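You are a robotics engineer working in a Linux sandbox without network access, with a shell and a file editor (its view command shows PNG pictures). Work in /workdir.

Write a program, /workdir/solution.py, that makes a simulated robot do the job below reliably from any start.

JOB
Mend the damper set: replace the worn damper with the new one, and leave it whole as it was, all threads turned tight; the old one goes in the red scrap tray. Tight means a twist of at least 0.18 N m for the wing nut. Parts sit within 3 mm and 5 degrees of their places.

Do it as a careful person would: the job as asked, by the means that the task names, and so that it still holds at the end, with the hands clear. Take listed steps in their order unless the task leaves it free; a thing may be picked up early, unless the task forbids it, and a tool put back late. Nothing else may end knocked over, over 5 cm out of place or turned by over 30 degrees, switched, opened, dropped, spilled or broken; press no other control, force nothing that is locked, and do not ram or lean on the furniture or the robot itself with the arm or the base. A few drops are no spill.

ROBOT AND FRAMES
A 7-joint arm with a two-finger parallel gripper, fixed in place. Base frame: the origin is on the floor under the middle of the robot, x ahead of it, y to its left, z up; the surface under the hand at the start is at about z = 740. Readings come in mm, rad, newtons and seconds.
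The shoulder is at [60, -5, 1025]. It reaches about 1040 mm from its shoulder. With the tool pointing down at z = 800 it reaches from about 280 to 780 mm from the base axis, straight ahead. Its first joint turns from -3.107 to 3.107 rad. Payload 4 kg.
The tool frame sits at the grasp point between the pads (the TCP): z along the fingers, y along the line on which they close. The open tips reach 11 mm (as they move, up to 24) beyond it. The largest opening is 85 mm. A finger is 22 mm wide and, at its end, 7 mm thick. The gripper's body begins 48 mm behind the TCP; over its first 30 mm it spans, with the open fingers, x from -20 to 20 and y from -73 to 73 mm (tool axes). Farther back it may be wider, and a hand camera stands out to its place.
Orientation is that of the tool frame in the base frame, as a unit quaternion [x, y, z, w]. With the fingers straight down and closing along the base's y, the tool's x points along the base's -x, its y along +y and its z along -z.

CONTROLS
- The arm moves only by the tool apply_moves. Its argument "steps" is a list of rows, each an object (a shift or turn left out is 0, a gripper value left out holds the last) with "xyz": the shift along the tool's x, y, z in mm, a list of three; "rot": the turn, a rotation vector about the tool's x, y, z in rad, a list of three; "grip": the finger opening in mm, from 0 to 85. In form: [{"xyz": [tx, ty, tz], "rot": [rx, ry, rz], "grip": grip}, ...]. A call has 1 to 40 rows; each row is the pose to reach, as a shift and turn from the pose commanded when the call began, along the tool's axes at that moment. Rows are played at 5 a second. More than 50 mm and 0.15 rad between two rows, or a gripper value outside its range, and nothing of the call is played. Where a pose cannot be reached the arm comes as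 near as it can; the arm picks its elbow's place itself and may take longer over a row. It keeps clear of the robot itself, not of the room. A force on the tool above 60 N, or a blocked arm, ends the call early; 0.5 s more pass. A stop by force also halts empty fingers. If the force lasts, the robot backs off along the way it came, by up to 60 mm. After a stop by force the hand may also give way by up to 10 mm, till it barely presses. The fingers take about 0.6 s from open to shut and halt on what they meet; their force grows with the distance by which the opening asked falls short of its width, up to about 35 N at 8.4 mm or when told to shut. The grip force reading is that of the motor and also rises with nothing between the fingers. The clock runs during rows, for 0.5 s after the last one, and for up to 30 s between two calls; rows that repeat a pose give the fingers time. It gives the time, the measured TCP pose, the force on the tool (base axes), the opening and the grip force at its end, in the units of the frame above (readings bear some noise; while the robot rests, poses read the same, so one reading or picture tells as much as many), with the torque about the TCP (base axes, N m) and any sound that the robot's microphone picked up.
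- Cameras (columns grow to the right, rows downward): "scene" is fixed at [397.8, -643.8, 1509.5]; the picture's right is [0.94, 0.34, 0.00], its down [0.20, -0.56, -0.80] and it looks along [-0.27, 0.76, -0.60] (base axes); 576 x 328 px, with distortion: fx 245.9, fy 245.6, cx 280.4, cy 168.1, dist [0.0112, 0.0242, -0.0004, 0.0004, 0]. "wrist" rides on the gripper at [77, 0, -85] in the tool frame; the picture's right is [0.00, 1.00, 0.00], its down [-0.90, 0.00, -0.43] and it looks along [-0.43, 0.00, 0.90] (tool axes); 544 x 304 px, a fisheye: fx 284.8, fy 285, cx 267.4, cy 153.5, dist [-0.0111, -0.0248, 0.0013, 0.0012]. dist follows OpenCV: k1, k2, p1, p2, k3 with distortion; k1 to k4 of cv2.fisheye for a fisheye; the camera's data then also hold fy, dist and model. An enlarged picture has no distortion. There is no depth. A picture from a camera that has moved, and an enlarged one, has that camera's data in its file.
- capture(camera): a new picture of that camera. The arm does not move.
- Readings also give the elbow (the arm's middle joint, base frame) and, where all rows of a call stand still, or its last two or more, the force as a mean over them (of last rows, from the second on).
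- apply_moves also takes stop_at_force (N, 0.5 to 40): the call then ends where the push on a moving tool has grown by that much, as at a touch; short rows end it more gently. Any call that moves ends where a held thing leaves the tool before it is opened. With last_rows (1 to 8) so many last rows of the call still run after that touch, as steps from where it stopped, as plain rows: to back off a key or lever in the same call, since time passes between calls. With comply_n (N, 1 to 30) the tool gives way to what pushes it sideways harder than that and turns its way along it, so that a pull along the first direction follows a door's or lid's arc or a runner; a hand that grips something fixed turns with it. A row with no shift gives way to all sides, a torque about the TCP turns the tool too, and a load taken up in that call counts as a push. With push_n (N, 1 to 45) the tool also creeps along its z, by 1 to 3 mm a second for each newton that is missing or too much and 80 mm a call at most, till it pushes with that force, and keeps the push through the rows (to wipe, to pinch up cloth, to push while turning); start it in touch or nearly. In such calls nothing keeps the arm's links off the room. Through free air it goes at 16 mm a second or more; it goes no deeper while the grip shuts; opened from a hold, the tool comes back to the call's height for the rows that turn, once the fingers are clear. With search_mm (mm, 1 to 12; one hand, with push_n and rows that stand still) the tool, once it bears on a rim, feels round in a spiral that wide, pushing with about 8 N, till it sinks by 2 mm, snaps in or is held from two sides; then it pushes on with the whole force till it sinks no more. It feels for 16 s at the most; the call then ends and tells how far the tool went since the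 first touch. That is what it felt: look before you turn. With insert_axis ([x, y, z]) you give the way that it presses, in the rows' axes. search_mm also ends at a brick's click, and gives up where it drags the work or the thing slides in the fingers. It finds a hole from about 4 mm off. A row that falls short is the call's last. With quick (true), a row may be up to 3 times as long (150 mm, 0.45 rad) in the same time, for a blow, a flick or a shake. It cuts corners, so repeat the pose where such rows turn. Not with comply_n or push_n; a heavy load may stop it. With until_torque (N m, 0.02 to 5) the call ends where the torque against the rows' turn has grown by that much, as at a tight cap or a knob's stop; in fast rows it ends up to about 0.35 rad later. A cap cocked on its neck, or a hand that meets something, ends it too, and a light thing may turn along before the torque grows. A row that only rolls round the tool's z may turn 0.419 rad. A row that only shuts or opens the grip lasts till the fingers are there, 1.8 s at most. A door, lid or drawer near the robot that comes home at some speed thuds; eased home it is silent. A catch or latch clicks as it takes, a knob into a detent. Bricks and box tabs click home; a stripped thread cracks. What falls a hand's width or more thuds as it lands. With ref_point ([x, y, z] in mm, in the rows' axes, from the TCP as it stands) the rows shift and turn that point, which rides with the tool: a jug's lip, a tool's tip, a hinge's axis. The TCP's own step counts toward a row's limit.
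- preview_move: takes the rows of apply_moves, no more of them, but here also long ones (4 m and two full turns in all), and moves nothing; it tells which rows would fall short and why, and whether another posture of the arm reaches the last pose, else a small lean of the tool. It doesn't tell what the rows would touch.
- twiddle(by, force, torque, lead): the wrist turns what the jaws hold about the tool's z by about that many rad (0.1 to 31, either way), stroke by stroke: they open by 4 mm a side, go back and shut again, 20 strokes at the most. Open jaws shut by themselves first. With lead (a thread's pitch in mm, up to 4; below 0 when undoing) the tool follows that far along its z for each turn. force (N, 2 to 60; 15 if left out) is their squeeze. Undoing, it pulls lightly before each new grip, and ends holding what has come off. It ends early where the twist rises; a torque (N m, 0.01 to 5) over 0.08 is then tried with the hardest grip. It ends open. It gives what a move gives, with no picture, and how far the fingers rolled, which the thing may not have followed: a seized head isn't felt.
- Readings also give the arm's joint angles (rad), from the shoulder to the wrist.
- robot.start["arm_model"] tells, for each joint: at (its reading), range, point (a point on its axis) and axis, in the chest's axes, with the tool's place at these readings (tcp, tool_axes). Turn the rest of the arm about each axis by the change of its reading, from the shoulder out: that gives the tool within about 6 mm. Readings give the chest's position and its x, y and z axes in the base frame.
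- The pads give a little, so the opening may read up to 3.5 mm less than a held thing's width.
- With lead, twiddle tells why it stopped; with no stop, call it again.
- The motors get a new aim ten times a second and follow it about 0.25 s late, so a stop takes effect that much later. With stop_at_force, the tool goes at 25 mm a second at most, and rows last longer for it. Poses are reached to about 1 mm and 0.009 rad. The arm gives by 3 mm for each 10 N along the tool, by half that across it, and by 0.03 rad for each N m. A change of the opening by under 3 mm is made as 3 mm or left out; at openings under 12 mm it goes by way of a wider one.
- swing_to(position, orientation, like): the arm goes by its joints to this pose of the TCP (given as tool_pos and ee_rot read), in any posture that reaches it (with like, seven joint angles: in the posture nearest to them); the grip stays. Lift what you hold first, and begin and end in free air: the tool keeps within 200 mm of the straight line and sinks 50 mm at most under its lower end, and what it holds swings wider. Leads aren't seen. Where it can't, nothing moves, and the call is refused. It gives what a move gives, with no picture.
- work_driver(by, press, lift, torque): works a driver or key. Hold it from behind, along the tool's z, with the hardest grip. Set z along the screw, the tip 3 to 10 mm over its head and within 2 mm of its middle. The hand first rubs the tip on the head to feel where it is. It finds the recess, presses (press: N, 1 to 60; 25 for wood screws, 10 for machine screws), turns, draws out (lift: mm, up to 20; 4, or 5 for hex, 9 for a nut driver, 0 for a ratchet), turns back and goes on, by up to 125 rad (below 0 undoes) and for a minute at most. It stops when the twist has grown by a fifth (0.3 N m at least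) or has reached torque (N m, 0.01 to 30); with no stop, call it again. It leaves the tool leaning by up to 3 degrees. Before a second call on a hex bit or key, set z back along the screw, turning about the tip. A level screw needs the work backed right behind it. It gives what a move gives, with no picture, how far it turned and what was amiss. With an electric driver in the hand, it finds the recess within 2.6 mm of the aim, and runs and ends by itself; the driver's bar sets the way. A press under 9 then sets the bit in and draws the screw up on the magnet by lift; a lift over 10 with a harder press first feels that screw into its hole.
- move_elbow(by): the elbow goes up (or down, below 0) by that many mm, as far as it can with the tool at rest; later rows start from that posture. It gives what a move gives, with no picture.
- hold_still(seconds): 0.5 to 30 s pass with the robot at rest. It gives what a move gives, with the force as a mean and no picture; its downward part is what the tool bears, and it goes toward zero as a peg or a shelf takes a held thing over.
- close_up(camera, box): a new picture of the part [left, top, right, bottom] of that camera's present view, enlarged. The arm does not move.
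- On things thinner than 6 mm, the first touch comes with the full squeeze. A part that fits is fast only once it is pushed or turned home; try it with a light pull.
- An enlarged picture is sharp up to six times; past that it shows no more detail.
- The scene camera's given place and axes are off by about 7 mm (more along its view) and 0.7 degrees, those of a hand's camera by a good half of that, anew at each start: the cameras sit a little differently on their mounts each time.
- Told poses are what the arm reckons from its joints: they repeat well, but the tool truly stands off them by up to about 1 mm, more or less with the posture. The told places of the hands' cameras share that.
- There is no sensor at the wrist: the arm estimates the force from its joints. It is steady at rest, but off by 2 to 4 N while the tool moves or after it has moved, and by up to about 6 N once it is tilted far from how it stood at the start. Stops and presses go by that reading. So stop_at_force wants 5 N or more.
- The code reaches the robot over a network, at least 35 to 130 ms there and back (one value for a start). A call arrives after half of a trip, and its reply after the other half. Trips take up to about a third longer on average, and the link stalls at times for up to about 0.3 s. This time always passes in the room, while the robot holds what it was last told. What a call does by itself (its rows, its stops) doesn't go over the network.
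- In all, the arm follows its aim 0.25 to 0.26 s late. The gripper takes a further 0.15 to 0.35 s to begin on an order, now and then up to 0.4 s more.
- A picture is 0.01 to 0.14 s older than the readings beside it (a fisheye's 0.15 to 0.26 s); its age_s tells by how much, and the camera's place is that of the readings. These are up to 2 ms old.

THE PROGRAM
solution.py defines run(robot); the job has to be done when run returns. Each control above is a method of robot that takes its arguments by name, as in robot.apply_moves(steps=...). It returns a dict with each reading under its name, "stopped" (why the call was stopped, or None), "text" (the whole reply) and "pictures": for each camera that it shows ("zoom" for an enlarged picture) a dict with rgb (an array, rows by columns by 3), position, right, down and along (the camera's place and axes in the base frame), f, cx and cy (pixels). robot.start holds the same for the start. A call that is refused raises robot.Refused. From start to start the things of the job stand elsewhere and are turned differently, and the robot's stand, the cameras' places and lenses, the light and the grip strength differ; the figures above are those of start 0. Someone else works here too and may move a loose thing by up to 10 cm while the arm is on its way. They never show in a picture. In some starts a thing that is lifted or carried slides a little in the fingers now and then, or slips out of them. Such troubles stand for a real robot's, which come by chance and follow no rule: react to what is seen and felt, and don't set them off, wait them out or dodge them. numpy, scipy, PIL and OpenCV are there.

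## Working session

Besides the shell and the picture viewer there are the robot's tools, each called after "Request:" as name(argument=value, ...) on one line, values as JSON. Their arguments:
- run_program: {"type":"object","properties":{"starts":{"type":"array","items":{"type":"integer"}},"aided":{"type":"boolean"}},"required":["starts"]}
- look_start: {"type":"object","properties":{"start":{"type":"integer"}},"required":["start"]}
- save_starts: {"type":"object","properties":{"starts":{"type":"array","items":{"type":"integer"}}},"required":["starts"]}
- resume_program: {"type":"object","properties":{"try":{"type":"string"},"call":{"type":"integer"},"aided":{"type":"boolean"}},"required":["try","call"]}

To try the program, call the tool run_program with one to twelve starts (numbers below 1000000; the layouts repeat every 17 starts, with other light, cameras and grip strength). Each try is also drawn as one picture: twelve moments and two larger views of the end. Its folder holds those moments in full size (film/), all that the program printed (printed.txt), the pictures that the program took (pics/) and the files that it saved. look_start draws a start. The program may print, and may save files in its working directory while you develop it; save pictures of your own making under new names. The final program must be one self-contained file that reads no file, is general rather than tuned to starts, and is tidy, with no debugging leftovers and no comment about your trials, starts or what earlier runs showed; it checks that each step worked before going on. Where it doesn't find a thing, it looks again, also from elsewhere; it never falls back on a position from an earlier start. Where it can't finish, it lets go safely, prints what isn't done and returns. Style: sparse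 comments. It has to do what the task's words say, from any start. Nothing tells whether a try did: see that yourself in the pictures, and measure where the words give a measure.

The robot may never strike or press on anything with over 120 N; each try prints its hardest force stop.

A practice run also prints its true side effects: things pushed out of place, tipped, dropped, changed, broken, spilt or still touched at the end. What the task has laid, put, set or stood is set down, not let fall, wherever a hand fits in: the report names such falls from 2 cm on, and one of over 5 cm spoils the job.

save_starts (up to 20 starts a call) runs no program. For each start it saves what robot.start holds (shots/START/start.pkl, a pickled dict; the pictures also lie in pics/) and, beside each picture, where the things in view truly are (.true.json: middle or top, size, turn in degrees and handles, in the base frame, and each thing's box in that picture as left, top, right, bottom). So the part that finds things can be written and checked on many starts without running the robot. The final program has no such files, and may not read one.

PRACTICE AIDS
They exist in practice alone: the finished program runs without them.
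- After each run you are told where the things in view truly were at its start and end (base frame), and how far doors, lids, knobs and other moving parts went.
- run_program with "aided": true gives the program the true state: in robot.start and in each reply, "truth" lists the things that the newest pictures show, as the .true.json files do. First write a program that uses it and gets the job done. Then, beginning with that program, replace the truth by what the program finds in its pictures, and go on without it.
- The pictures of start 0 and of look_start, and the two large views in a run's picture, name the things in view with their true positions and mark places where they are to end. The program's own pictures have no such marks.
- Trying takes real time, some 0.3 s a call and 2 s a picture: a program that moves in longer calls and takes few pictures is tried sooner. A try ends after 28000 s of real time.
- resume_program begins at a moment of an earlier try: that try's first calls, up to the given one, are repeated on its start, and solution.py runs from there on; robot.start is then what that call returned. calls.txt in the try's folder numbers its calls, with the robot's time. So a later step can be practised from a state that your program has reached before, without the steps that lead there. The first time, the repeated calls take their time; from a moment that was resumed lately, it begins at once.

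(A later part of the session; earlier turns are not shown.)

```bash
cd /workdir && cat src/d_models.py src/e_find.py
```

```text
# ---------------------------------------------------------------- the parts
# The set's frame lies on the table under the rail's middle, with y along the rail.
# A damper's frame lies between the ends of its head, z up, with the wire on its -y side.

SIDE_VIEW, END_VIEW = np.array([EX, EZ, -EY]), np.array([EY, EZ, EX])
SLOTS = [(vec(0, -68.6 + 29 * i, 84.6), np.eye(3)) for i in range(6)]
WIRE_TIP = vec(0, -13.5, -57.3)
GUIDE_TOP, STRING_TOP, RAIL_SEAT, RAIL_TOP, STUD_TOP, STUD_Y = 57.5, 74.3, 100.0, 116.0, 122.0, 108.0
TRAY_FLOOR, THREAD_PITCH = 4.0, 1.0


def damper_shape(step):
    shape = Shape(step)
    outline = [(-27, -3.3), (27, -3.3), (27, 3.2), (19.7, 8.6), (7.9, 11), (-7.9, 11), (-19.7, 8.6), (-27, 3.2)]
    shape.prism(outline, -5.9, 5.9, SIDE_VIEW, rounded=(3, 4, 5, 6))
    for x in ((7.8, 26.9), (-26.9, -7.8)):
        shape.prism([(-5.9, -3.3), (-5.9, -5.2), (-0.9, -16.5), (0.9, -16.5), (5.9, -5.2), (5.9, -3.3)], *x, END_VIEW)
    shape.rod((0, -5.9, 3.9), (0, -11.5, 3.9), 1.1)
    shape.rod((0, -11.5, 3.9), (0, -13.5, 1.9), 1.1, False)
    shape.rod((0, -13.5, 1.9), WIRE_TIP, 1.1)
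    shape.mark(WIRE_TIP - 0.4 * EX, WIRE_TIP + 0.4 * EX)
    return shape.done()


def nut_shape():
    shape = Shape(0.8)
    shape.rod((0, 0, 0), (0, 0, 9), 7)
    for z, facing in ((9, 1), (0, -1)):
        shape.ring(z * EZ, 7, facing, wall=1)
        shape.ring(z * EZ, 3.13, facing)
    for s in (1, -1):
        shape.prism([(7, 0), (16, 8.9), (15.6, 17.9), (9.1, 17.9), (5.2, 9)], -1.57, 1.57, SIDE_VIEW * [[s], [1], [s]])
    return shape.done()


def rail_shape():
    shape = Shape(1.2, 18)
    shape.box((-8.9, 8.9), (-120.9, 120.9), (4.1, 16))
    shape.box((-8, 8), (-89.5, 89.5), (0, 4.1), False)
    shape.step = 0.7
    for y in (STUD_Y, -STUD_Y):
        shape.ring(vec(0, y, 16), 3.4)
        shape.ring(vec(0, y, 4.1), 3.4, -1)
    return shape.done()


def frame_shape(fine=True):
    shape = Shape(4.0)
    shape.box((-103, 103), (-135, 135), (0, 12.3))
    shape.box((-11, 11), (-99.5, 99.5), (44.5, GUIDE_TOP), fine)
    for s in (1, -1):
        shape.box(sorted((s * 78.8, s * 100)), (-104, 104), (12.3, 67.8))
        shape.rod((0, s * STUD_Y, 12.3), (0, s * STUD_Y, 104), 6.9)
        shape.rod((0, s * STUD_Y, 104), (0, s * STUD_Y, STUD_TOP - 2), 2.85, fine)
        shape.rod((0, s * STUD_Y, STUD_TOP - 2), (0, s * STUD_Y, STUD_TOP), 1.95, False)
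        if fine:
            shape.ring(vec(0, s * STUD_Y, 104), 6.9, wall=1)
            shape.ring(vec(0, s * STUD_Y, STUD_TOP), 1.95, wall=1)
    for (_, y, _), _ in SLOTS if fine else ():
        shape.ring(vec(0, y + WIRE_TIP[1], GUIDE_TOP), 5.15)
        for side in (y - 4.5, y + 4.5):
            shape.rod((-91, side, 72.9), (91, side, 72.9), 1.4)
            for x in (-94.3, 94.3):
                shape.rod((x, side, 67.8), (x, side, 79), 2.6)
                shape.ring(vec(x, side, 79), 2.6, wall=1)
    return shape


@lru_cache(None)
def set_shape(slots, rail, fine=True):
    shape, damper = frame_shape(fine), damper_shape(4.0)
    for i in slots:
        shape.add(damper, SLOTS[i], fine)
    if rail:
        shape.add(RAIL, (RAIL_SEAT * EZ, np.eye(3)))
    return shape.done()


def stud_shape():
    shape = Shape(0.4)
    shape.rod((0, 0, RAIL_TOP - STUD_TOP), (0, 0, -2), 2.85)
    shape.rod((0, 0, -2), (0, 0, 0), 1.95, False)
    shape.ring(0 * EZ, 1.95, wall=1)
    return shape.done()


@lru_cache(None)
def bulk_shape(rail, nuts):
    """Bounds of the whole set as seen from above, for keeping the hand off it."""
    boxes = [((-103, 103), (-135, 135), 12.3), ((-91, 91), (-75, 83), STRING_TOP), ((-11, 11), (-100, 100), GUIDE_TOP),
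             ((-27, 27), (-84, 83), 96)]
    for s, nut in zip((-1, 1), nuts):
        boxes += [((78 * s, 100 * s), (-104, 104), 68), ((91 * s, 97 * s), (-76, 84), 79),
                  ((-7, 7), (101 * s, 115 * s), 104), ((-4, 4), (104 * s, 112 * s), STUD_TOP)]
        boxes += [((-9, 9), (0, 121 * s), RAIL_TOP)] * rail + [((-16, 16), (92 * s, 124 * s), 134)] * nut
    shape = Shape()
    for x, y, top in boxes:
        shape.box(sorted(x), sorted(y), (0, top), False)
    return shape.done()


def tray_shape():
    shape = Shape()
    shape.box((-65, 65), (-75, 75), (0, TRAY_FLOOR), False)
    for s in (1, -1):
        shape.box(sorted((s * 58, s * 67)), (-77, 77), (0, 26), False)
        shape.box((-67, 67), sorted((s * 68, s * 77)), (0, 26), False)
    return shape.done()


def tip_reach(opening):
    return np.interp(opening, [0, 14, 30, 44, 54, 70, 85], [24, 24, 23.2, 21.6, 19.8, 16, 11])


@lru_cache(None)
def fingers(opening):
    """Generous bounds of what the fingers hide from the hand camera."""
    shape, tip, h = Shape(), tip_reach(opening), opening / 2
    for s in (1, -1):
        shape.box((-11, 11), sorted((s * (h + 0.3), s * (h + 8))), (tip - 38, tip), False)
        shape.box((-8, 8), sorted((s * (h + 7), s * (h + 17))), (tip - 38, tip - 3), False)
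        shape.box((-19, 19), sorted((s * max(h - 30, 0), s * (h + 42))), (-70, tip - 40), False)
    return shape.done()


@lru_cache(None)
def hand_points(opening):
    """Points on the outside of the hand and its camera, in the tool's frame."""
    tip, h = tip_reach(opening), opening / 2
    knuckle = max(65, h + 32)
    side = np.vstack([lattice(np.linspace(-11, 11, 12), [h + 0.5], [tip]),
                      lattice([-11, 0, 11], [h + 0.5, h + 7.5], tip - vec(0, 3, 6, 12, 20, 29, 38)),
                      lattice([-8, 0, 8], [h + 16], tip - vec(11, 20, 29)),
                      lattice([-14, 0, 14], [h + 8, h + 19, h + 30], tip - vec(38, 52)),
                      lattice([-20, -7, 7, 20], np.linspace(0, knuckle, 7), [-48]),
                      lattice([-20, -7, 7, 20], [knuckle], [-60, -72, -84]),
                      lattice([-58, -47], [0, 12, 24], [-80, -100, -120]),
                      lattice([80], [0, 22, 45], [-130, -155]),
                      [(x, y, z) for x, z in ((67, -91), (78, -86), (88, -81), (93, -92), (98, -104)) for y in (0, 7, 14)],
                      [(43 * np.cos(a), 43 * np.sin(a), z) for a in np.linspace(0, PI, 10) for z in (-85, -105, -130, -170)]])
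    return np.vstack([side, side * [1, -1, 1]])


DAMPER, NUT, RAIL, STUD, TRAY = damper_shape(1.2), nut_shape(), rail_shape(), stud_shape(), tray_shape()


# ---------------------------------------------------------------- finding things

def within(x, y, x0=-1.0, y0=-1.0):
    return lambda u, v: (u < x) & (v < y) & (u > x0) & (v > y0)


def border(x, y, width):
    return lambda u, v: (u < x + width) & (v < y + width) & ((u > x) | (v > y))


# How a thing looks from above: its height, its size, the cell for the search, and (colour, weight, region).
SET_LOOK = 60, 180, 6, [("gold", 0.4, within(102, 104, 77)), ("gold", -0.4, within(25, 100)), ("other", 0.3, within(90, 115)),
                        ("green", 0.3, border(112, 140, 24)), ("gold", -0.5, border(125, 150, 24)),
                        ("red", -0.5, within(90, 115))]
TRAY_LOOK = 18, 115, 4, [("red", 1, within(62, 72)), ("red", -1, border(67, 77, 10))]
FELT_LOOK = 15, 38, 1.5, [("white", 1, within(25, 4, 9)), ("white", -0.7, within(5.5, 4)), ("white", -1, border(29, 11, 6)),
                          ("other", -0.3, border(29, 24, 6))]


def scan(shot, look, centre, half, count=1):
    """The places round a centre that best show a look, as (score, pose); half a turn is not told apart."""
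    height, size, cell, pattern = look
    span, near = np.arange(-half - size, half + size, cell), np.arange(-int(size / cell), int(size / cell) + 1) * cell
    points = lattice(centre[0] + span, centre[1] + span, [TABLE + height]).reshape(len(span), -1, 3)
    uv, seen = shot.project(points), shot.sees(points)
    layers = {name: np.float32(lookup(shot.paint[name], uv) * seen) for name, _, _ in pattern}
    yaws = np.linspace(0, PI, int(1.5 * size / cell), endpoint=False)
    best, turned = np.full(seen.shape, -1.0), np.zeros(seen.shape)
    for yaw in yaws:
        u, v = abs(lattice(near, near) @ turn(yaw * EZ)[:2, :2]).T.reshape(2, len(near), -1)
        kernels = dict.fromkeys(layers, 0)
        for name, weight, region in pattern:
            kernels[name] += weight * region(u, v) / region(u, v).sum()
        score = sum(cv2.filter2D(layers[name], -1, kernels[name], borderType=cv2.BORDER_CONSTANT) for name in layers)
        turned[score > best] = yaw
        best = np.maximum(best, score)
    best[norm(points[..., :2] - centre[:2]) > half] = -1
    places = []
    for _ in range(count):
        i = np.unravel_index(best.argmax(), best.shape)
        places.append((best[i], level(*points[i][:2], turned[i], height)))
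        best[norm(points - points[i]) < 0.6 * size] = -1
    return places


def resting(shape, R, place):
    """The pose in which a shape, turned by R, lies with its middle over a place."""
    corners = shape.corners @ R.T
    low, high = corners.min(0), corners.max(0)
    return place - vec(*(low + high)[:2] / 2, low[2]), R


def lying(pitch, roll=0.0, yaw=0.0):
    """A damper's axes: at pitch 0 the wire lies under the head, at PI it lies on top."""
    return turn(yaw * EZ) @ turn((PI / 2 + pitch) * EX) @ turn(roll * EZ)


def on_ray(shot, point, z):
    return point + (shot.eye - point) * (z - point[2]) / (shot.eye[2] - point[2])


def damper_guesses(shot, felts):
    for flip in (0, PI):
        for pitch, roll in ((0, 0), (0, 0.38), (0, -0.38), (0.73, 0), (PI / 2, 0), (PI, 0)):
            R = turn(flip * EZ) @ felts[1] @ lying(pitch, roll)
            middle = put(resting(DAMPER, R, TABLE * EZ), -10.5 * EZ)
            yield on_ray(shot, felts[0], middle[2] + 3) - 3 * EZ + 10.5 * R[:, 2], R


def best_fit(shots, shape, guesses, spread, reach, others=()):
    """Fits each guess roughly, the best few finely, and returns the best pose with its agreement."""
    rough = [fit(shots, shape, guess, spread, (reach, 0.6 * reach, 0.35 * reach), others) for guess in guesses]
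    rough.sort(key=lambda result: -result[1])
    fine = [fit(shots, shape, pose, spread, (0.4 * reach, 1.2, 0.8, 0.5), others) for pose, _ in rough[:3]]
    return max(fine, key=lambda result: result[1])


def place_camera(shots, shape, pose, spread):
    """Fits the shape in each shot alone, then finds the camera's mount and the pose that agree with all."""
    guesses = [pose] + [(pose[0] + shift, pose[1]) for shift in lattice([-8, 8], [-8, 8], [0])]
    found = [best_fit([shot], shape, guesses, (8, 8, 8, 0.015, 0.015, 0.02), 10) for shot in shots]
    corners, prior = lattice([-100, 100], [-110, 110], [10, 100]), np.r_[spread, MOUNT_SPREAD]
    seen = [(shot, shot.project(put(alone, corners)), ramp(score, 0.3, 0.5)) for shot, (alone, score) in zip(shots, found)]

    def residual(x):
        points, mount = put(nudge(pose, x * prior), corners), (x * prior)[6:]
        return np.concatenate([x] + [weight * (shot.project(points, mount) - uv).ravel() for shot, uv, weight in seen])

    x = least_squares(residual, np.zeros(len(prior)), loss="soft_l1").x * prior
    shots[0].mount[:] = x[6:]
    return nudge(pose, x)


def square(centre, half):
    return centre + lattice([-half, half], [-half, half], [0])


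def bare(shots, points, shaded=False):
    """Which points lie over bare table. Dark green may be a glossy wall, so there the space above must be empty too."""
    columns = (points * [1, 1, 0])[:, None] + np.outer(TABLE + np.arange(0, 91, 7), EZ)
    free = np.zeros(len(points), bool)
    for shot in shots:
        uv = shot.project(columns)
        green = (lookup(shot.green, uv) > 0.8) & shot.inside(uv)
        free |= green[:, 0] & ((lookup(shot.lit, uv[:, 0]) > 0.8) | green.all(1) | shaded)
    return free


def covered(shot, things):
    """The pixels on and round the (shape, pose) things."""
    mask = np.zeros(shot.rgb.shape[:2], np.uint8)
    for shape, pose in things:
        uv = shot.project(put(pose, shape.points))
        if shot.inside(uv).any():
            cv2.fillConvexPoly(mask, cv2.convexHull(np.int32(uv[shot.inside(uv, -30)] + 0.5)), 1)
    return cv2.dilate(mask, None, iterations=2) > 0


def changes(old, new, gone, present):
    """How surely each pixel shows something new, by two pictures from one place; NaN where there is no telling."""
    points = put(new.camera(), lattice([-150, 0, 150], [-100, 0, 100], [330]))
    shift = cv2.estimateAffine2D(old.project(points), new.project(points))[0]
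    was = cv2.warpAffine(old.logs, shift, new.logs.shape[1::-1], borderMode=cv2.BORDER_REPLICATE)
    now = new.logs - np.median(new.logs - was, (0, 1))
    step = now - np.clip(now, (cv2.erode(was, None) + was) / 2, (cv2.dilate(was, None) + was) / 2)
    sure = ramp(norm(cv2.medianBlur(step, 3) * [1, 0.8, 0.22]), 0.035, 0.1)
    sure[covered(new, [thing for thing in gone if on_table(*thing)])] = 1
    sure[covered(new, [thing for thing in gone if not on_table(*thing)] + present)] = np.nan
    return np.float32(np.where(new.paint["green"] > 0.9, 0, sure))


def on_table(shape, pose):
    return put(pose, shape.corners)[:, 2].min() < TABLE + 3.2 and put(pose, shape.middle)[2] < TABLE + 25


def presence(views, blocker, points):
    """How surely something new stands at each point, by the (shot, changes) views that have it in sight."""
    votes = np.array([np.where(shot.inside(uv := shot.project(points)), lookup(image, uv), np.nan) for shot, image in views])
    likely, back = np.nansum(votes, 0) > 0.8, inverse(blocker[1])
    for row, (shot, _) in zip(votes, views):
        hidden = ~shot.sees(points[likely]) | blocker[0].hides(put(back, shot.eye), put(back, points[likely]))
        row[likely] = np.where(hidden, np.nan, row[likely])
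    return np.nansum(votes, 0) / (np.isfinite(votes).sum(0) + 0.6) * likely


def lumps(shape, sense, bench, last, count=5):
    """Places on the bench where most is new within the shape's size; those near its last place are favoured."""
    axes = np.arange(-400, 220, 4.0), np.arange(-480, 480, 4.0), np.arange(3, 140, 4.0)
    cells = put(bench, lattice(*axes))
    volume = np.concatenate([sense(part) for part in np.array_split(cells, 6)]).reshape([len(axis) for axis in axes])
    mass = ndimage.gaussian_filter(ramp(volume, 0.45, 0.85), shape.body.std(0).max() / 6, mode="constant").ravel()
    mass *= 0.5 ** (norm((cells - last)[:, :2]) / 150)
    for _ in range(count):
        yield (middle := cells[mass.argmax()])
        mass[norm((cells - middle)[:, :2]) < 0.6 * shape.radius + 12] = 0


def likely_poses(shape, sense, centre, count=60):
    """Poses near a centre in which the shape fills what is new and little else, the best first, and the best merit."""
    rng = np.random.default_rng(0)
    cell, half = 1.2 + shape.radius / 50, 1.4 * shape.radius + 22
    axes = [np.arange(c - half, c + half, cell) for c in centre[:2]] + [np.arange(TABLE, TABLE + 170, cell)]
    cells = lattice(*axes)
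    volume = sense(cells)
    grid = np.pad(volume.reshape([len(axis) for axis in axes]), 1)
    probes = np.vstack([shape.body[:80], rng.choice(shape.points, 40), shape.scatter(3.5, 7)[:90]]) - shape.middle

    def merit(p, turned):
        points = p[:, None] + probes @ turned.inv().as_matrix()
        values = grid[tuple(np.int32(np.clip((points - cells[0]) / cell + 1.5, 0, np.array(grid.shape) - 1)).T)]
        return values[:120].mean(0) - 0.6 * values[120:].mean(0) - ramp(norm((p - centre)[:, :2]), 0.4 * half, half)

    odds = volume ** 6 * np.exp(-(norm((cells - centre)[:, :2]) / shape.radius) ** 2) + 1e-12
    p, turned = cells[rng.choice(len(cells), 1500, p=odds / odds.sum())], Rotation.random(1500, random_state=1)
    best = merit(p, turned)
    for size in np.geomspace(1, 0.1, 140):
        steps = size * rng.normal(size=(2, len(p), 3)) * rng.random((2, len(p), 1)) ** 2
        q, tried = p + 0.5 * shape.radius * steps[0], Rotation.from_rotvec(0.8 * steps[1]) * turned
        better = (score := merit(q, tried)) > best
        p[better], turned[better], best[better] = q[better], tried[better], score[better]
    kept = []
    for i in np.argsort(-best):
        if len(kept) < count and all(norm(p[i] - p[k]) > 5 or (turned[i].inv() * turned[k]).magnitude() > 0.4 for k in kept):
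            kept.append(i)
    return [(p[i] - turned[i].apply(shape.middle), turned[i].as_matrix()) for i in kept], best.max()


def any_fit(shots, shape, guesses, others):
    """Fits a shape that may lie any way up, and tries the poses that look much like the best one."""
    spread = np.r_[4, 4, 4, np.full(3, 6 / shape.radius)]
    long, across = np.eye(3)[np.argsort(-shape.body.std(0))[:2]]
    best = best_fit(shots, shape, guesses, spread, 5, others)
    for _ in range(3):
        twins = [swivel(swivel(best[0], shape.middle, roll * long), shape.middle, flip * across)
                 for roll, flip in lattice(np.arange(12) * PI / 6, [0, PI])]
        twins += [chain(best[0], (shift * long, np.eye(3))) for shift in np.linspace(-0.3, 0.3, 13) * shape.radius]
        last, best = best, max(best, best_fit(shots, shape, twins, spread, 5, others), key=lambda result: result[1])
        if best[1] < last[1] + 0.03:
            break
    return best
```

```bash
cd /workdir && cat src/f_arm.py src/g_parts.py
```

```text
# ---------------------------------------------------------------- the arm

TALL = 105.0  # the height over the table at which the hand travels


class Kinematics:
    """The arm as two links with a ball wrist and the elbow up."""

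    def __init__(self, start):
        model = start["arm_model"]
        chest = vec(*start["chest position"]), np.array(start["chest axes"], float).T
        points = put(chest, np.array(model["point"]))
        self.shoulder = vec(*points[0][:2], points[1][2])
        self.upper, self.fore = norm(points[3] - points[1]), norm(points[5] - points[3])
        self.hand = norm(put(chest, vec(*model["tcp"])) - points[5])
        self.reach = self.upper + self.fore - 4.5
        self.limits = np.array(model["range"])[:, 1]
        self.axes = list(zip(points, np.array(model["axis"]) @ chest[1].T, model["at"]))
        self.tool = chain(chest, (vec(*model["tcp"]), np.array(model["tool_axes"], float).T))

    def forward(self, joints):
        pose = self.tool
        for (point, axis, at), q in zip(self.axes[::-1], joints[::-1]):
            R = turn(axis * (q - at))
            pose = chain((point - R @ point, R), pose)
        return pose

    def wrist(self, pose):
        return pose[0] - self.hand * pose[1][:, 2]

    def stretch(self, pose):
        return norm(self.wrist(pose) - self.shoulder)

    def bearing(self, pose):
        return heading(pose[0] - self.shoulder)

    def twist(self, pose):
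        """The hand's turn from where its camera faces away from the shoulder."""
        return wrap(heading(pose[1][:, 1]) + PI / 2 - self.bearing(pose))

    def posture(self, pose):
        way, a, b = self.wrist(pose) - self.shoulder, self.upper, self.fore
        d = np.clip(norm(way), a - b + 1, a + b - 1)
        lean = np.arctan2(norm(way[:2]), way[2]) - np.arccos((a * a + d * d - b * b) / (2 * a * d))
        bend = np.arccos((d * d - a * a - b * b) / (2 * a * b))
        M = (turn(heading(way) * EZ) @ turn((lean + bend) * EY)).T @ pose[1]
        return vec(heading(way), lean, 0, bend, -heading(M[:, 2]), np.arccos(M[2, 2]), heading(M[2]))

    def ease(self, pose):
        """The least margin, about in rad, to a joint's end or a singular posture; below 0 the pose will not do."""
        q, slack = self.posture(pose), self.reach - self.stretch(pose)
        return min((self.limits - 0.08 - abs(q)).min(), q[1] - 0.1, q[5] - 0.2, 2.3 - abs(q[4]), slack / 100)


class Arm:
    def __init__(self, robot):
        self.robot = robot
        self.model = Kinematics(robot.start)
        self.mount, self.table = np.zeros(7), None
        self.held, self.load = None, np.zeros((0, 3))
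        self.hills = []
        self.read(robot.start)
        self.aim = self.pose

    def read(self, reply):
        self.pose = vec(*reply["tool_pos"]), Rotation.from_quat(reply["ee_rot"]).as_matrix()
        self.joints = vec(*reply["joint angles"])
        self.opening = reply["opening"]
        self.force, self.torque = vec(*reply["ft_force"]), vec(*reply["wrist_torque"])
        self.stopped = reply["stopped"]

    @property
    def lag(self):
        """How much higher the tool stands than it was told to."""
        return self.pose[0][2] - self.aim[0][2]

    def check_hold(self):
        if self.held and (self.opening < self.held - 4.5 or "left the" in (self.stopped or "")):
            self.held, self.load = None, self.load[:0]
            raise Trouble("a part slipped out of the fingers")

    def play(self, poses, **options):
        """Goes through the poses. Returns False where a force, a torque or the arm's reach ended the way."""
        for first in range(0, len(poses), 40):
            back, part = inverse(self.aim), poses[first:first + 40]
            rows = [chain(back, pose) for pose in part]
            self.read(self.robot.apply_moves(steps=[{"xyz": p.tolist(), "rot": rotvec(R).tolist()} for p, R in rows],
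                                             **options))
            short = norm(self.pose[0] - part[-1][0]) > 8 or norm(rotvec(self.pose[1] @ part[-1][1].T)) > 0.06
            self.aim = self.pose if self.stopped or short else part[-1]
            self.check_hold()
            if self.stopped or short:
                return False
        return True

    def line(self, goal, step=20.0, **options):
        (p, R), w = self.aim, rotvec(goal[1] @ self.aim[1].T)
        n = int(max(norm(goal[0] - p) / step, norm(w) / 0.12)) + 1
        return self.play([(p + (goal[0] - p) * k / n, turn(w * k / n) @ R) for k in range(1, n + 1)], **options)

    def rise(self, by, step=15.0, **options):
        return self.line(self.lifted(self.aim, self.aim[0][2] + by) if by > 0 else raised(self.aim, by), step, **options)

    def lower(self, goal, step=2.0):
        """Goes down to the goal or to a touch, and returns how much of the way is left."""
        for _ in range(4):
            if self.line(goal, step, stop_at_force=6) and self.lag < 1.5:
                return 0.0
            touch = self.aim = self.pose
            if touch[0][2] - goal[0][2] < 2:
                break
            self.rise(-2, 1.0)
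            if self.lag > 1.2:
                self.line(touch)
                break
        return self.pose[0][2] - goal[0][2]

    def spin(self, angle, rise=0.0, step=0.4, **options):
        """Rolls the hand about its own axis; a positive angle is counter-clockwise from above."""
        n = min(int(abs(angle) / step) + 1, 40)
        rows = [{"xyz": [0, 0, -rise * k / n], "rot": [0, 0, -angle * k / n]} for k in range(1, n + 1)]
        start, goal = self.aim, chain(self.aim, (-rise * EZ, turn(-angle * EZ)))
        self.read(self.robot.apply_moves(steps=rows, **options))
        turned = angle / 2 + wrap(heading(self.pose[1][:, 0]) - heading(start[1][:, 0]) - angle / 2)
        whole = not self.stopped and abs(turned - angle) < 0.1
        self.aim = goal if whole else chain(start, (-rise * turned / angle * EZ, turn(-turned * EZ)))
        self.check_hold()
        return angle if whole else turned

    def arc(self, start, goal):
        """Poses on a way round the shoulder that keeps the last joint within its range."""
        model = self.model
        ends = []
        for p, R in (start, goal):
            bearing, twist = model.bearing((p, R)), model.twist((p, R))
            lean = rotvec(turn(-(bearing + twist) * EZ) @ R @ pointing(0).T)
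            ends.append(np.r_[bearing, twist, norm((p - model.shoulder)[:2]), p[2], lean])
        change = ends[1] - ends[0]
        length = norm(vec(change[0] * max(ends[0][2], ends[1][2]), change[2], change[3]))
        n = int(max(length / (25 if self.held else 35), (abs(change[0] + change[1]) + norm(change[4:])) / 0.135)) + 1
        poses = []
        for k in range(1, n):
            bearing, twist, radius, z, *lean = ends[0] + change * k / n
            p = vec(*model.shoulder[:2], z) + radius * vec(np.cos(bearing), np.sin(bearing), 0)
            poses.append((p, turn((bearing + twist) * EZ) @ turn(lean) @ pointing(0)))
        return [start] + poses + [goal]

    def shortfall(self, pose, floor):
        """How far the hand and its load lie under the height that is safe for travel."""
        points = put(pose, np.vstack([hand_points(round(self.opening)), self.load]))
        safe = np.interp(norm((points - pose[0])[:, :2]), [65, 100], [floor, max(floor, TALL)])
        for frame, half, height in self.hills:
            over = (abs(put(inverse(frame), points)[:, :2]) < half).all(1)
            safe[over] = np.maximum(safe[over], height)
        return (TABLE + safe - points[:, 2]).max()

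    def lifted(self, pose, z):
        """The pose raised to z, as far as the arm reaches."""
        rise = min(z - pose[0][2], 600)
        while rise > 0 and self.model.stretch(raised(pose, rise)) > self.model.reach:
            rise -= 1
        return raised(pose, max(rise, 0))

    def go(self, goal, floor=TALL):
        """Moves through free air: straight up, across at a safe height, and straight down."""
        way = self.arc(self.aim, goal)
        lacks = [self.shortfall(pose, floor) for pose in way]
        height = max((pose[0][2] + lack for pose, lack in zip(way, lacks) if lack > 0), default=0)
        way = [self.lifted(pose, height) for pose in way]
        if way[0][0][2] > self.aim[0][2] + 1 and not self.line(way[0]):
            raise Trouble("the way up is barred")
        self.raise_elbow()
        smooth = self.joints[5] > 0.1 and all(self.model.ease(pose) > -0.08 for pose in way[3:-1])
        if not (smooth and self.play(way[1:])):
            if smooth and self.stopped:
                raise Trouble("the hand met something on its way")
            self.swing(goal)
        self.raise_elbow()
        if self.joints[5] < 0:
            self.swing(goal)
        if norm(self.aim[0] - goal[0]) > 0.1 and not self.line(goal):
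            raise Trouble("the way down is barred")
        self.settle(goal, 1.2, 1)

    def swing(self, goal):
        """Goes by the joints, in short hops, to a pose well over the goal."""
        for floor in (200, 260, 320):
            start, end = (self.lifted(pose, pose[0][2] + self.shortfall(pose, floor)) for pose in (self.aim, goal))
            self.line(start)
            target = self.model.posture(end)
            hops = np.linspace(self.joints, target, int(abs(target - self.joints).max() / 0.7) + 2)[1:]
            if all(self.shortfall(self.model.forward(joints), 170) < 0 for joints in hops[:-1]):
                break
        for joints in hops:
            p, R = self.model.forward(joints)
            with suppress(self.robot.Refused):  # the next hop may do instead
                self.read(self.robot.swing_to(position=p.tolist(), like=joints.tolist(),
                                              orientation=Rotation.from_matrix(R).as_quat().tolist()))
                self.aim = self.pose
                self.check_hold()
                if norm(self.pose[0] - p) > 10:
                    raise Trouble("the hand met something on its way")
        if norm(self.pose[0] - p) > 10 or norm(rotvec(self.pose[1] @ R.T)) > 0.1:
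            raise Trouble("the arm finds no way")
        self.line(end)

    def settle(self, goal, tolerance=0.3, tries=4):
        """Works off what the arm's friction leaves of the way to the goal."""
        for _ in range(tries):
            if max(norm(self.pose[0] - goal[0]), 100 * norm(rotvec(self.pose[1] @ goal[1].T))) < tolerance:
                break
            self.aim = self.pose
            self.line(goal)
        self.aim = goal

    def raise_elbow(self):
        if abs(self.joints[2]) > 0.55:
            with suppress(self.robot.Refused):
                self.read(self.robot.move_elbow(by=300))
                self.check_hold()

    def grip(self, opening):
        self.held, self.load = None, self.load[:0]
        self.read(self.robot.apply_moves(steps=[{"grip": float(opening)}]))
        return self.opening

    def rest(self):
        self.read(self.robot.hold_still(seconds=0.5))
        self.check_hold()

    def snap(self, points=None):
        """A picture from the hand: whole, or enlarged round the given points."""
        self.rest()
        if points is None:
            picture = self.lens = self.robot.capture(camera="wrist")["pictures"]["wrist"]
        else:
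            whole = Shot(self.lens, self.pose[0], self.opening, self.mount, self.table)
            whole.tool = self.pose
            uv = np.clip(whole.project(points), 0, whole.size - 1)
            half = np.clip(np.ptp(uv, axis=0).max() / 2, 45, 150)
            middle = np.clip((uv.min(0) + uv.max(0)) / 2, half, whole.size - half)
            box = [int(v) for v in np.r_[middle - half, middle + half]]
            picture = self.robot.close_up(camera="wrist", box=box)["pictures"]["zoom"]
        return Shot(picture, self.pose[0], self.opening, self.mount, self.table)

    def view(self, target, distance, yaw, tilt=0.0):
        """Points the hand camera at the target from about that side, as the arm's reach allows."""
        across = unit(np.cross(target - self.model.shoulder, EZ))
        for swerve in (0, 0.5, -0.5, 1, -1, 2, -2):
            for lean in (0, 0.2, -0.2, 0.4, -0.4):
                R = turn(lean * across) @ pointing(yaw + swerve, tilt)
                pose = target - R @ (CAMERA_PLACE + distance * CAMERA_AXES[:, 2]), R
                while self.shortfall(pose, 70) > 0:
                    pose = chain(pose, (-10 * CAMERA_AXES[:, 2], np.eye(3)))
                if self.model.ease(pose) > 0.1:
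                    return self.go(pose, 70)
        raise Trouble("a place cannot be looked at")


# ---------------------------------------------------------------- the loose parts

PLAY = 12.0  # how much wider than a part the fingers open
NUT_GRIP = 26.0
ASKEW = lattice([-6, 0, 6], [-0.14, 0, 0.14], [-0.22, -0.11, 0, 0.11, 0.22])


def pinch_grasp(pose, point, axis, width, approach, depth, askew=(0, 0, 0)):
    """The tool pose, clear of the table, that pinches a part; askew is a shift, a lean and a turn of the fingers."""
    R = pose[1] @ np.array([np.cross(axis, approach), axis, approach]).T @ turn(vec(askew[1], 0, askew[2]))
    grasp = put(pose, point) + R @ vec(askew[0], 0, depth - tip_reach(width)), R
    hand = np.vstack([hand_points(round(width)), hand_points(round(width + PLAY))])
    return raised(grasp, max(0, TABLE + 1.4 - put(grasp, hand[hand[:, 2] > 0])[:, 2].min()))


def end_grasp(pose, angle, flip=-1, depth=9):
    """Takes a damper by its ends; at angle 0 from over its head, below 0 from the wire's side."""
    return pinch_grasp(pose, np.zeros(3), flip * EX, 54, vec(0, -np.sin(angle), -np.cos(angle)), depth)


def nut_grasp(pose, flip=0.0):
    """Takes a nut by its hub, with the pads along its wings."""
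    return pose[0] + NUT_GRIP * EZ, pointing(heading(pose[1][:, 0]) + flip)


def rail_grasp(pose, side=1):
    """Takes the rail off its middle, so that the camera has one of the holes in view."""
    return put(pose, vec(0, 38 * side, 26)), pointing(heading(side * pose[1][:, 1]))


class Part:
    """A loose part. Each kind lists its pinches as (cost, point, closing axis, width), the ways up in which it can be
    laid down as (cost, axes), and its stages: the ways up in which it then lies, each with the grasp that follows."""

    angles, depths, leans, overlap = np.arange(-1.12, 1.13, 0.07), (9, 5), (0,), 1.5
    near, clearance, length, headings, stages = vec(-190, 0, 0), 50, 0, 32, ()

    def __init__(self):
        self.pose = None   # where it was last seen or left
        self.grip = None   # its pose in the tool's frame while it is held
        self.spot = None   # the free place chosen for it
        self.astray = False

    def on_pads(self, grasp, point, axis, width):
        x, _, z = put(chain(inverse(grasp), self.pose), point + np.outer([width / 2, -width / 2], axis)).T
        return grasp[1][2, 2] < -0.42 and abs(x.mean()) < 9.5 and z.max() < tip_reach(width) - self.overlap

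    def lets_in(self, grasp, opening):
        """Whether the open fingers come down round the part without touching it."""
        points = put(chain(inverse(grasp), self.pose), self.shape.points)
        return all(fingers(round(opening)).gap(points - dz * grasp[1][2]).min() > 0.5 for dz in (0, 8, 16))

    def grasps(self, askews):
        """The ways to pinch the part as it lies, as (cost, grasp, width); it is cheap to bring it nearer to its use."""
        up = self.pose[1][2]
        for cost, point, axis, width in self.pinches:
            down = unit(axis * (axis @ up) - up)
            for angle, flip, depth in lattice(self.angles, [1, -1], self.depths) if abs(axis @ up) < 0.7 else ():
                for askew in askews:
                    grasp = pinch_grasp(self.pose, point, flip * axis, width, turn(angle * axis) @ down, depth, askew)
                    if self.on_pads(grasp, point, axis, width):
                        grip = chain(inverse(grasp), self.pose)
                        effort = grasp[1][2, 2] + 0.05 * put(grip, point)[2] + norm(askew * [0.04, 2, 2])
                        yield cost + effort + self.ways_up(grip, width, 3)[0][0], grasp, width

    def ways_up(self, grip, width, drop):
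        """The rests that the hand allows, the best first, as (cost, axes, how high the part hangs when the hand is down)."""
        as_held = pointing(0) @ grip[1]
        rests = self.rests + [(8, turn((PI / 2 - heading(as_held[:, 1])) * EZ) @ as_held)]
        ups = np.array([axes[2] for _, axes in rests]).T
        local = np.vstack([hand_points(round(width)), hand_points(round(width) + 8)])
        hand = put(inverse(grip), local) @ ups - 0.045 * (tip_reach(width) - local[:, 2:])
        hangs = ((self.shape.corners @ ups).min(0) - hand.min(0)).clip(0)
        costs = [cost for cost, _ in rests] + 0.2 * hangs + grip[1][2] @ ups
        return [(costs[i], rests[i][1], hangs[i]) for i in np.argsort(costs) if hangs[i] < drop or i == len(self.rests)]

    def orient(self, pose, shots):
        return pose


class Damper(Part):
    name, shape, width, opening = "worn damper", DAMPER, 54.0, 66.0
    pinches = [(0, np.zeros(3), EX, 54.0), *((1.5, vec(x, 0, -2.75), EZ, 27.5) for x in (-12, 0, 12)),
               *((1.5, vec(x, 0, 2), EY, 11.8) for x in (-17, 17))]
    rests = [(cost, lying(pitch)) for cost, pitch in ((0, 0), (0, 0.71), (0, PI), (0.3, 0.35), (0.5, 2.8), (0.5, 3.5), (0.8, 3.65))]


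class NewDamper(Damper):
    """It has to lie with its wire on top before it can be taken from over its head."""

    name, near, clearance = "new damper", vec(-230, -100, 0), 90
    rests = [(cost, lying(pitch)) for cost, pitch in ((0, PI), (0.2, 2.8), (0.4, 2.5), (0.5, 3.5), (0.8, 3.65), (3, 0.71), (5, 0))]
    stages = (lying(0.71), partial(end_grasp, angle=PI, flip=1)), (lying(PI), partial(end_grasp, angle=-0.55))

    def ready_grasps(self):
        grasps = (end_grasp(self.pose, angle, -1, depth) for angle, depth in lattice(np.arange(-0.5, -0.75, -0.05), self.depths))
        return [grasp for grasp in grasps if self.on_pads(grasp, *self.pinches[0][1:])]


class Nut(Part):
    name, shape, width, opening = "wing nut", NUT, 14.0, 44.0
    leans, overlap = (0, -0.17, 0.17, -0.34, 0.34), -0.5
    pinches = [(0, 13.4 * EZ, EX, 31.6), (0.3, 5 * EZ, EY, 14.0), *((1, vec(x, 0, 13.4), EY, 3.1) for x in (-19, 19))]
    rests = [(0, np.eye(3)), *((3 * tilt, turn(tilt * vec(np.cos(a), np.sin(a), 0)))
                               for tilt, a in lattice([0.25, 0.5], np.arange(8) * PI / 4)),
             *((4, turn(tilt * EX)) for tilt in (-2.12, 2.12)),
             *((5.5, turn(tilt * EX) @ turn(roll * EZ)) for tilt, roll in lattice([-PI / 2, PI / 2], [-0.34, 0.34]))]
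    stages = (np.eye(3), nut_grasp),

    def ready_grasps(self):
        return [nut_grasp(self.pose, flip) for flip in (0, PI) if self.pose[1][2, 2] > 0.99]


class Rail(Part):
    """It is rolled a face at a time, by a grasp that leans one way and is laid down leaning the other."""

    name, shape, width, opening, side = "rail", RAIL, 18.0, 40.0, 1
    angles, depths, leans, overlap, length, headings = np.arange(-0.45, 0.5, 0.15), (5, -1), (0, -0.3, 0.3), -4.5, 240, 2
    pinches = [(abs(abs(y) - 38) / 50, vec(0, y, 8), axis, width)
               for y in (-70, -38, 0, 38, 70) for axis, width in ((EX, 17.8), (EZ, 16.0))]
    rests = [(1.5 * roll + (roll > 0.7) + (roll > 2.2), turn(way * roll * EY))
             for roll, way in lattice([0, 0.3, 0.4, 0.5, 0.6, PI / 2, 1.8, 1.9, 2.0, 2.08, 2.16, PI], [-1, 1])]
    stages = (np.eye(3), rail_grasp),

    def ready_grasps(self):
        return [rail_grasp(self.pose, side) for side in (self.side, -self.side) if self.pose[1][2, 2] > 0.99]

    def orient(self, pose, shots):
        """Its edges look the same upside down and end for end; the felt and its last pose tell which it is."""
        points = np.vstack([lattice([-5, 0, 5], np.arange(-80, 81, 8), [0]), lattice([-8, 8], np.arange(-80, 81, 8), [1.5])])

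        def felt(guess):
            seen = [(shot, put(guess, points[~RAIL.hides(put(inverse(guess), shot.eye), points)])) for shot in shots]
            return sum((shot.colour("felt", spots[shot.sees(spots)]) - 0.3).sum() for shot, spots in seen)

        pose = max(pose, swivel(pose, 10.05 * EZ, PI * EY), key=felt)
        return swivel(pose, 0 * EZ, PI * EZ) if pose[1][:, 1] @ self.pose[1][:, 1] < 0 else pose
```

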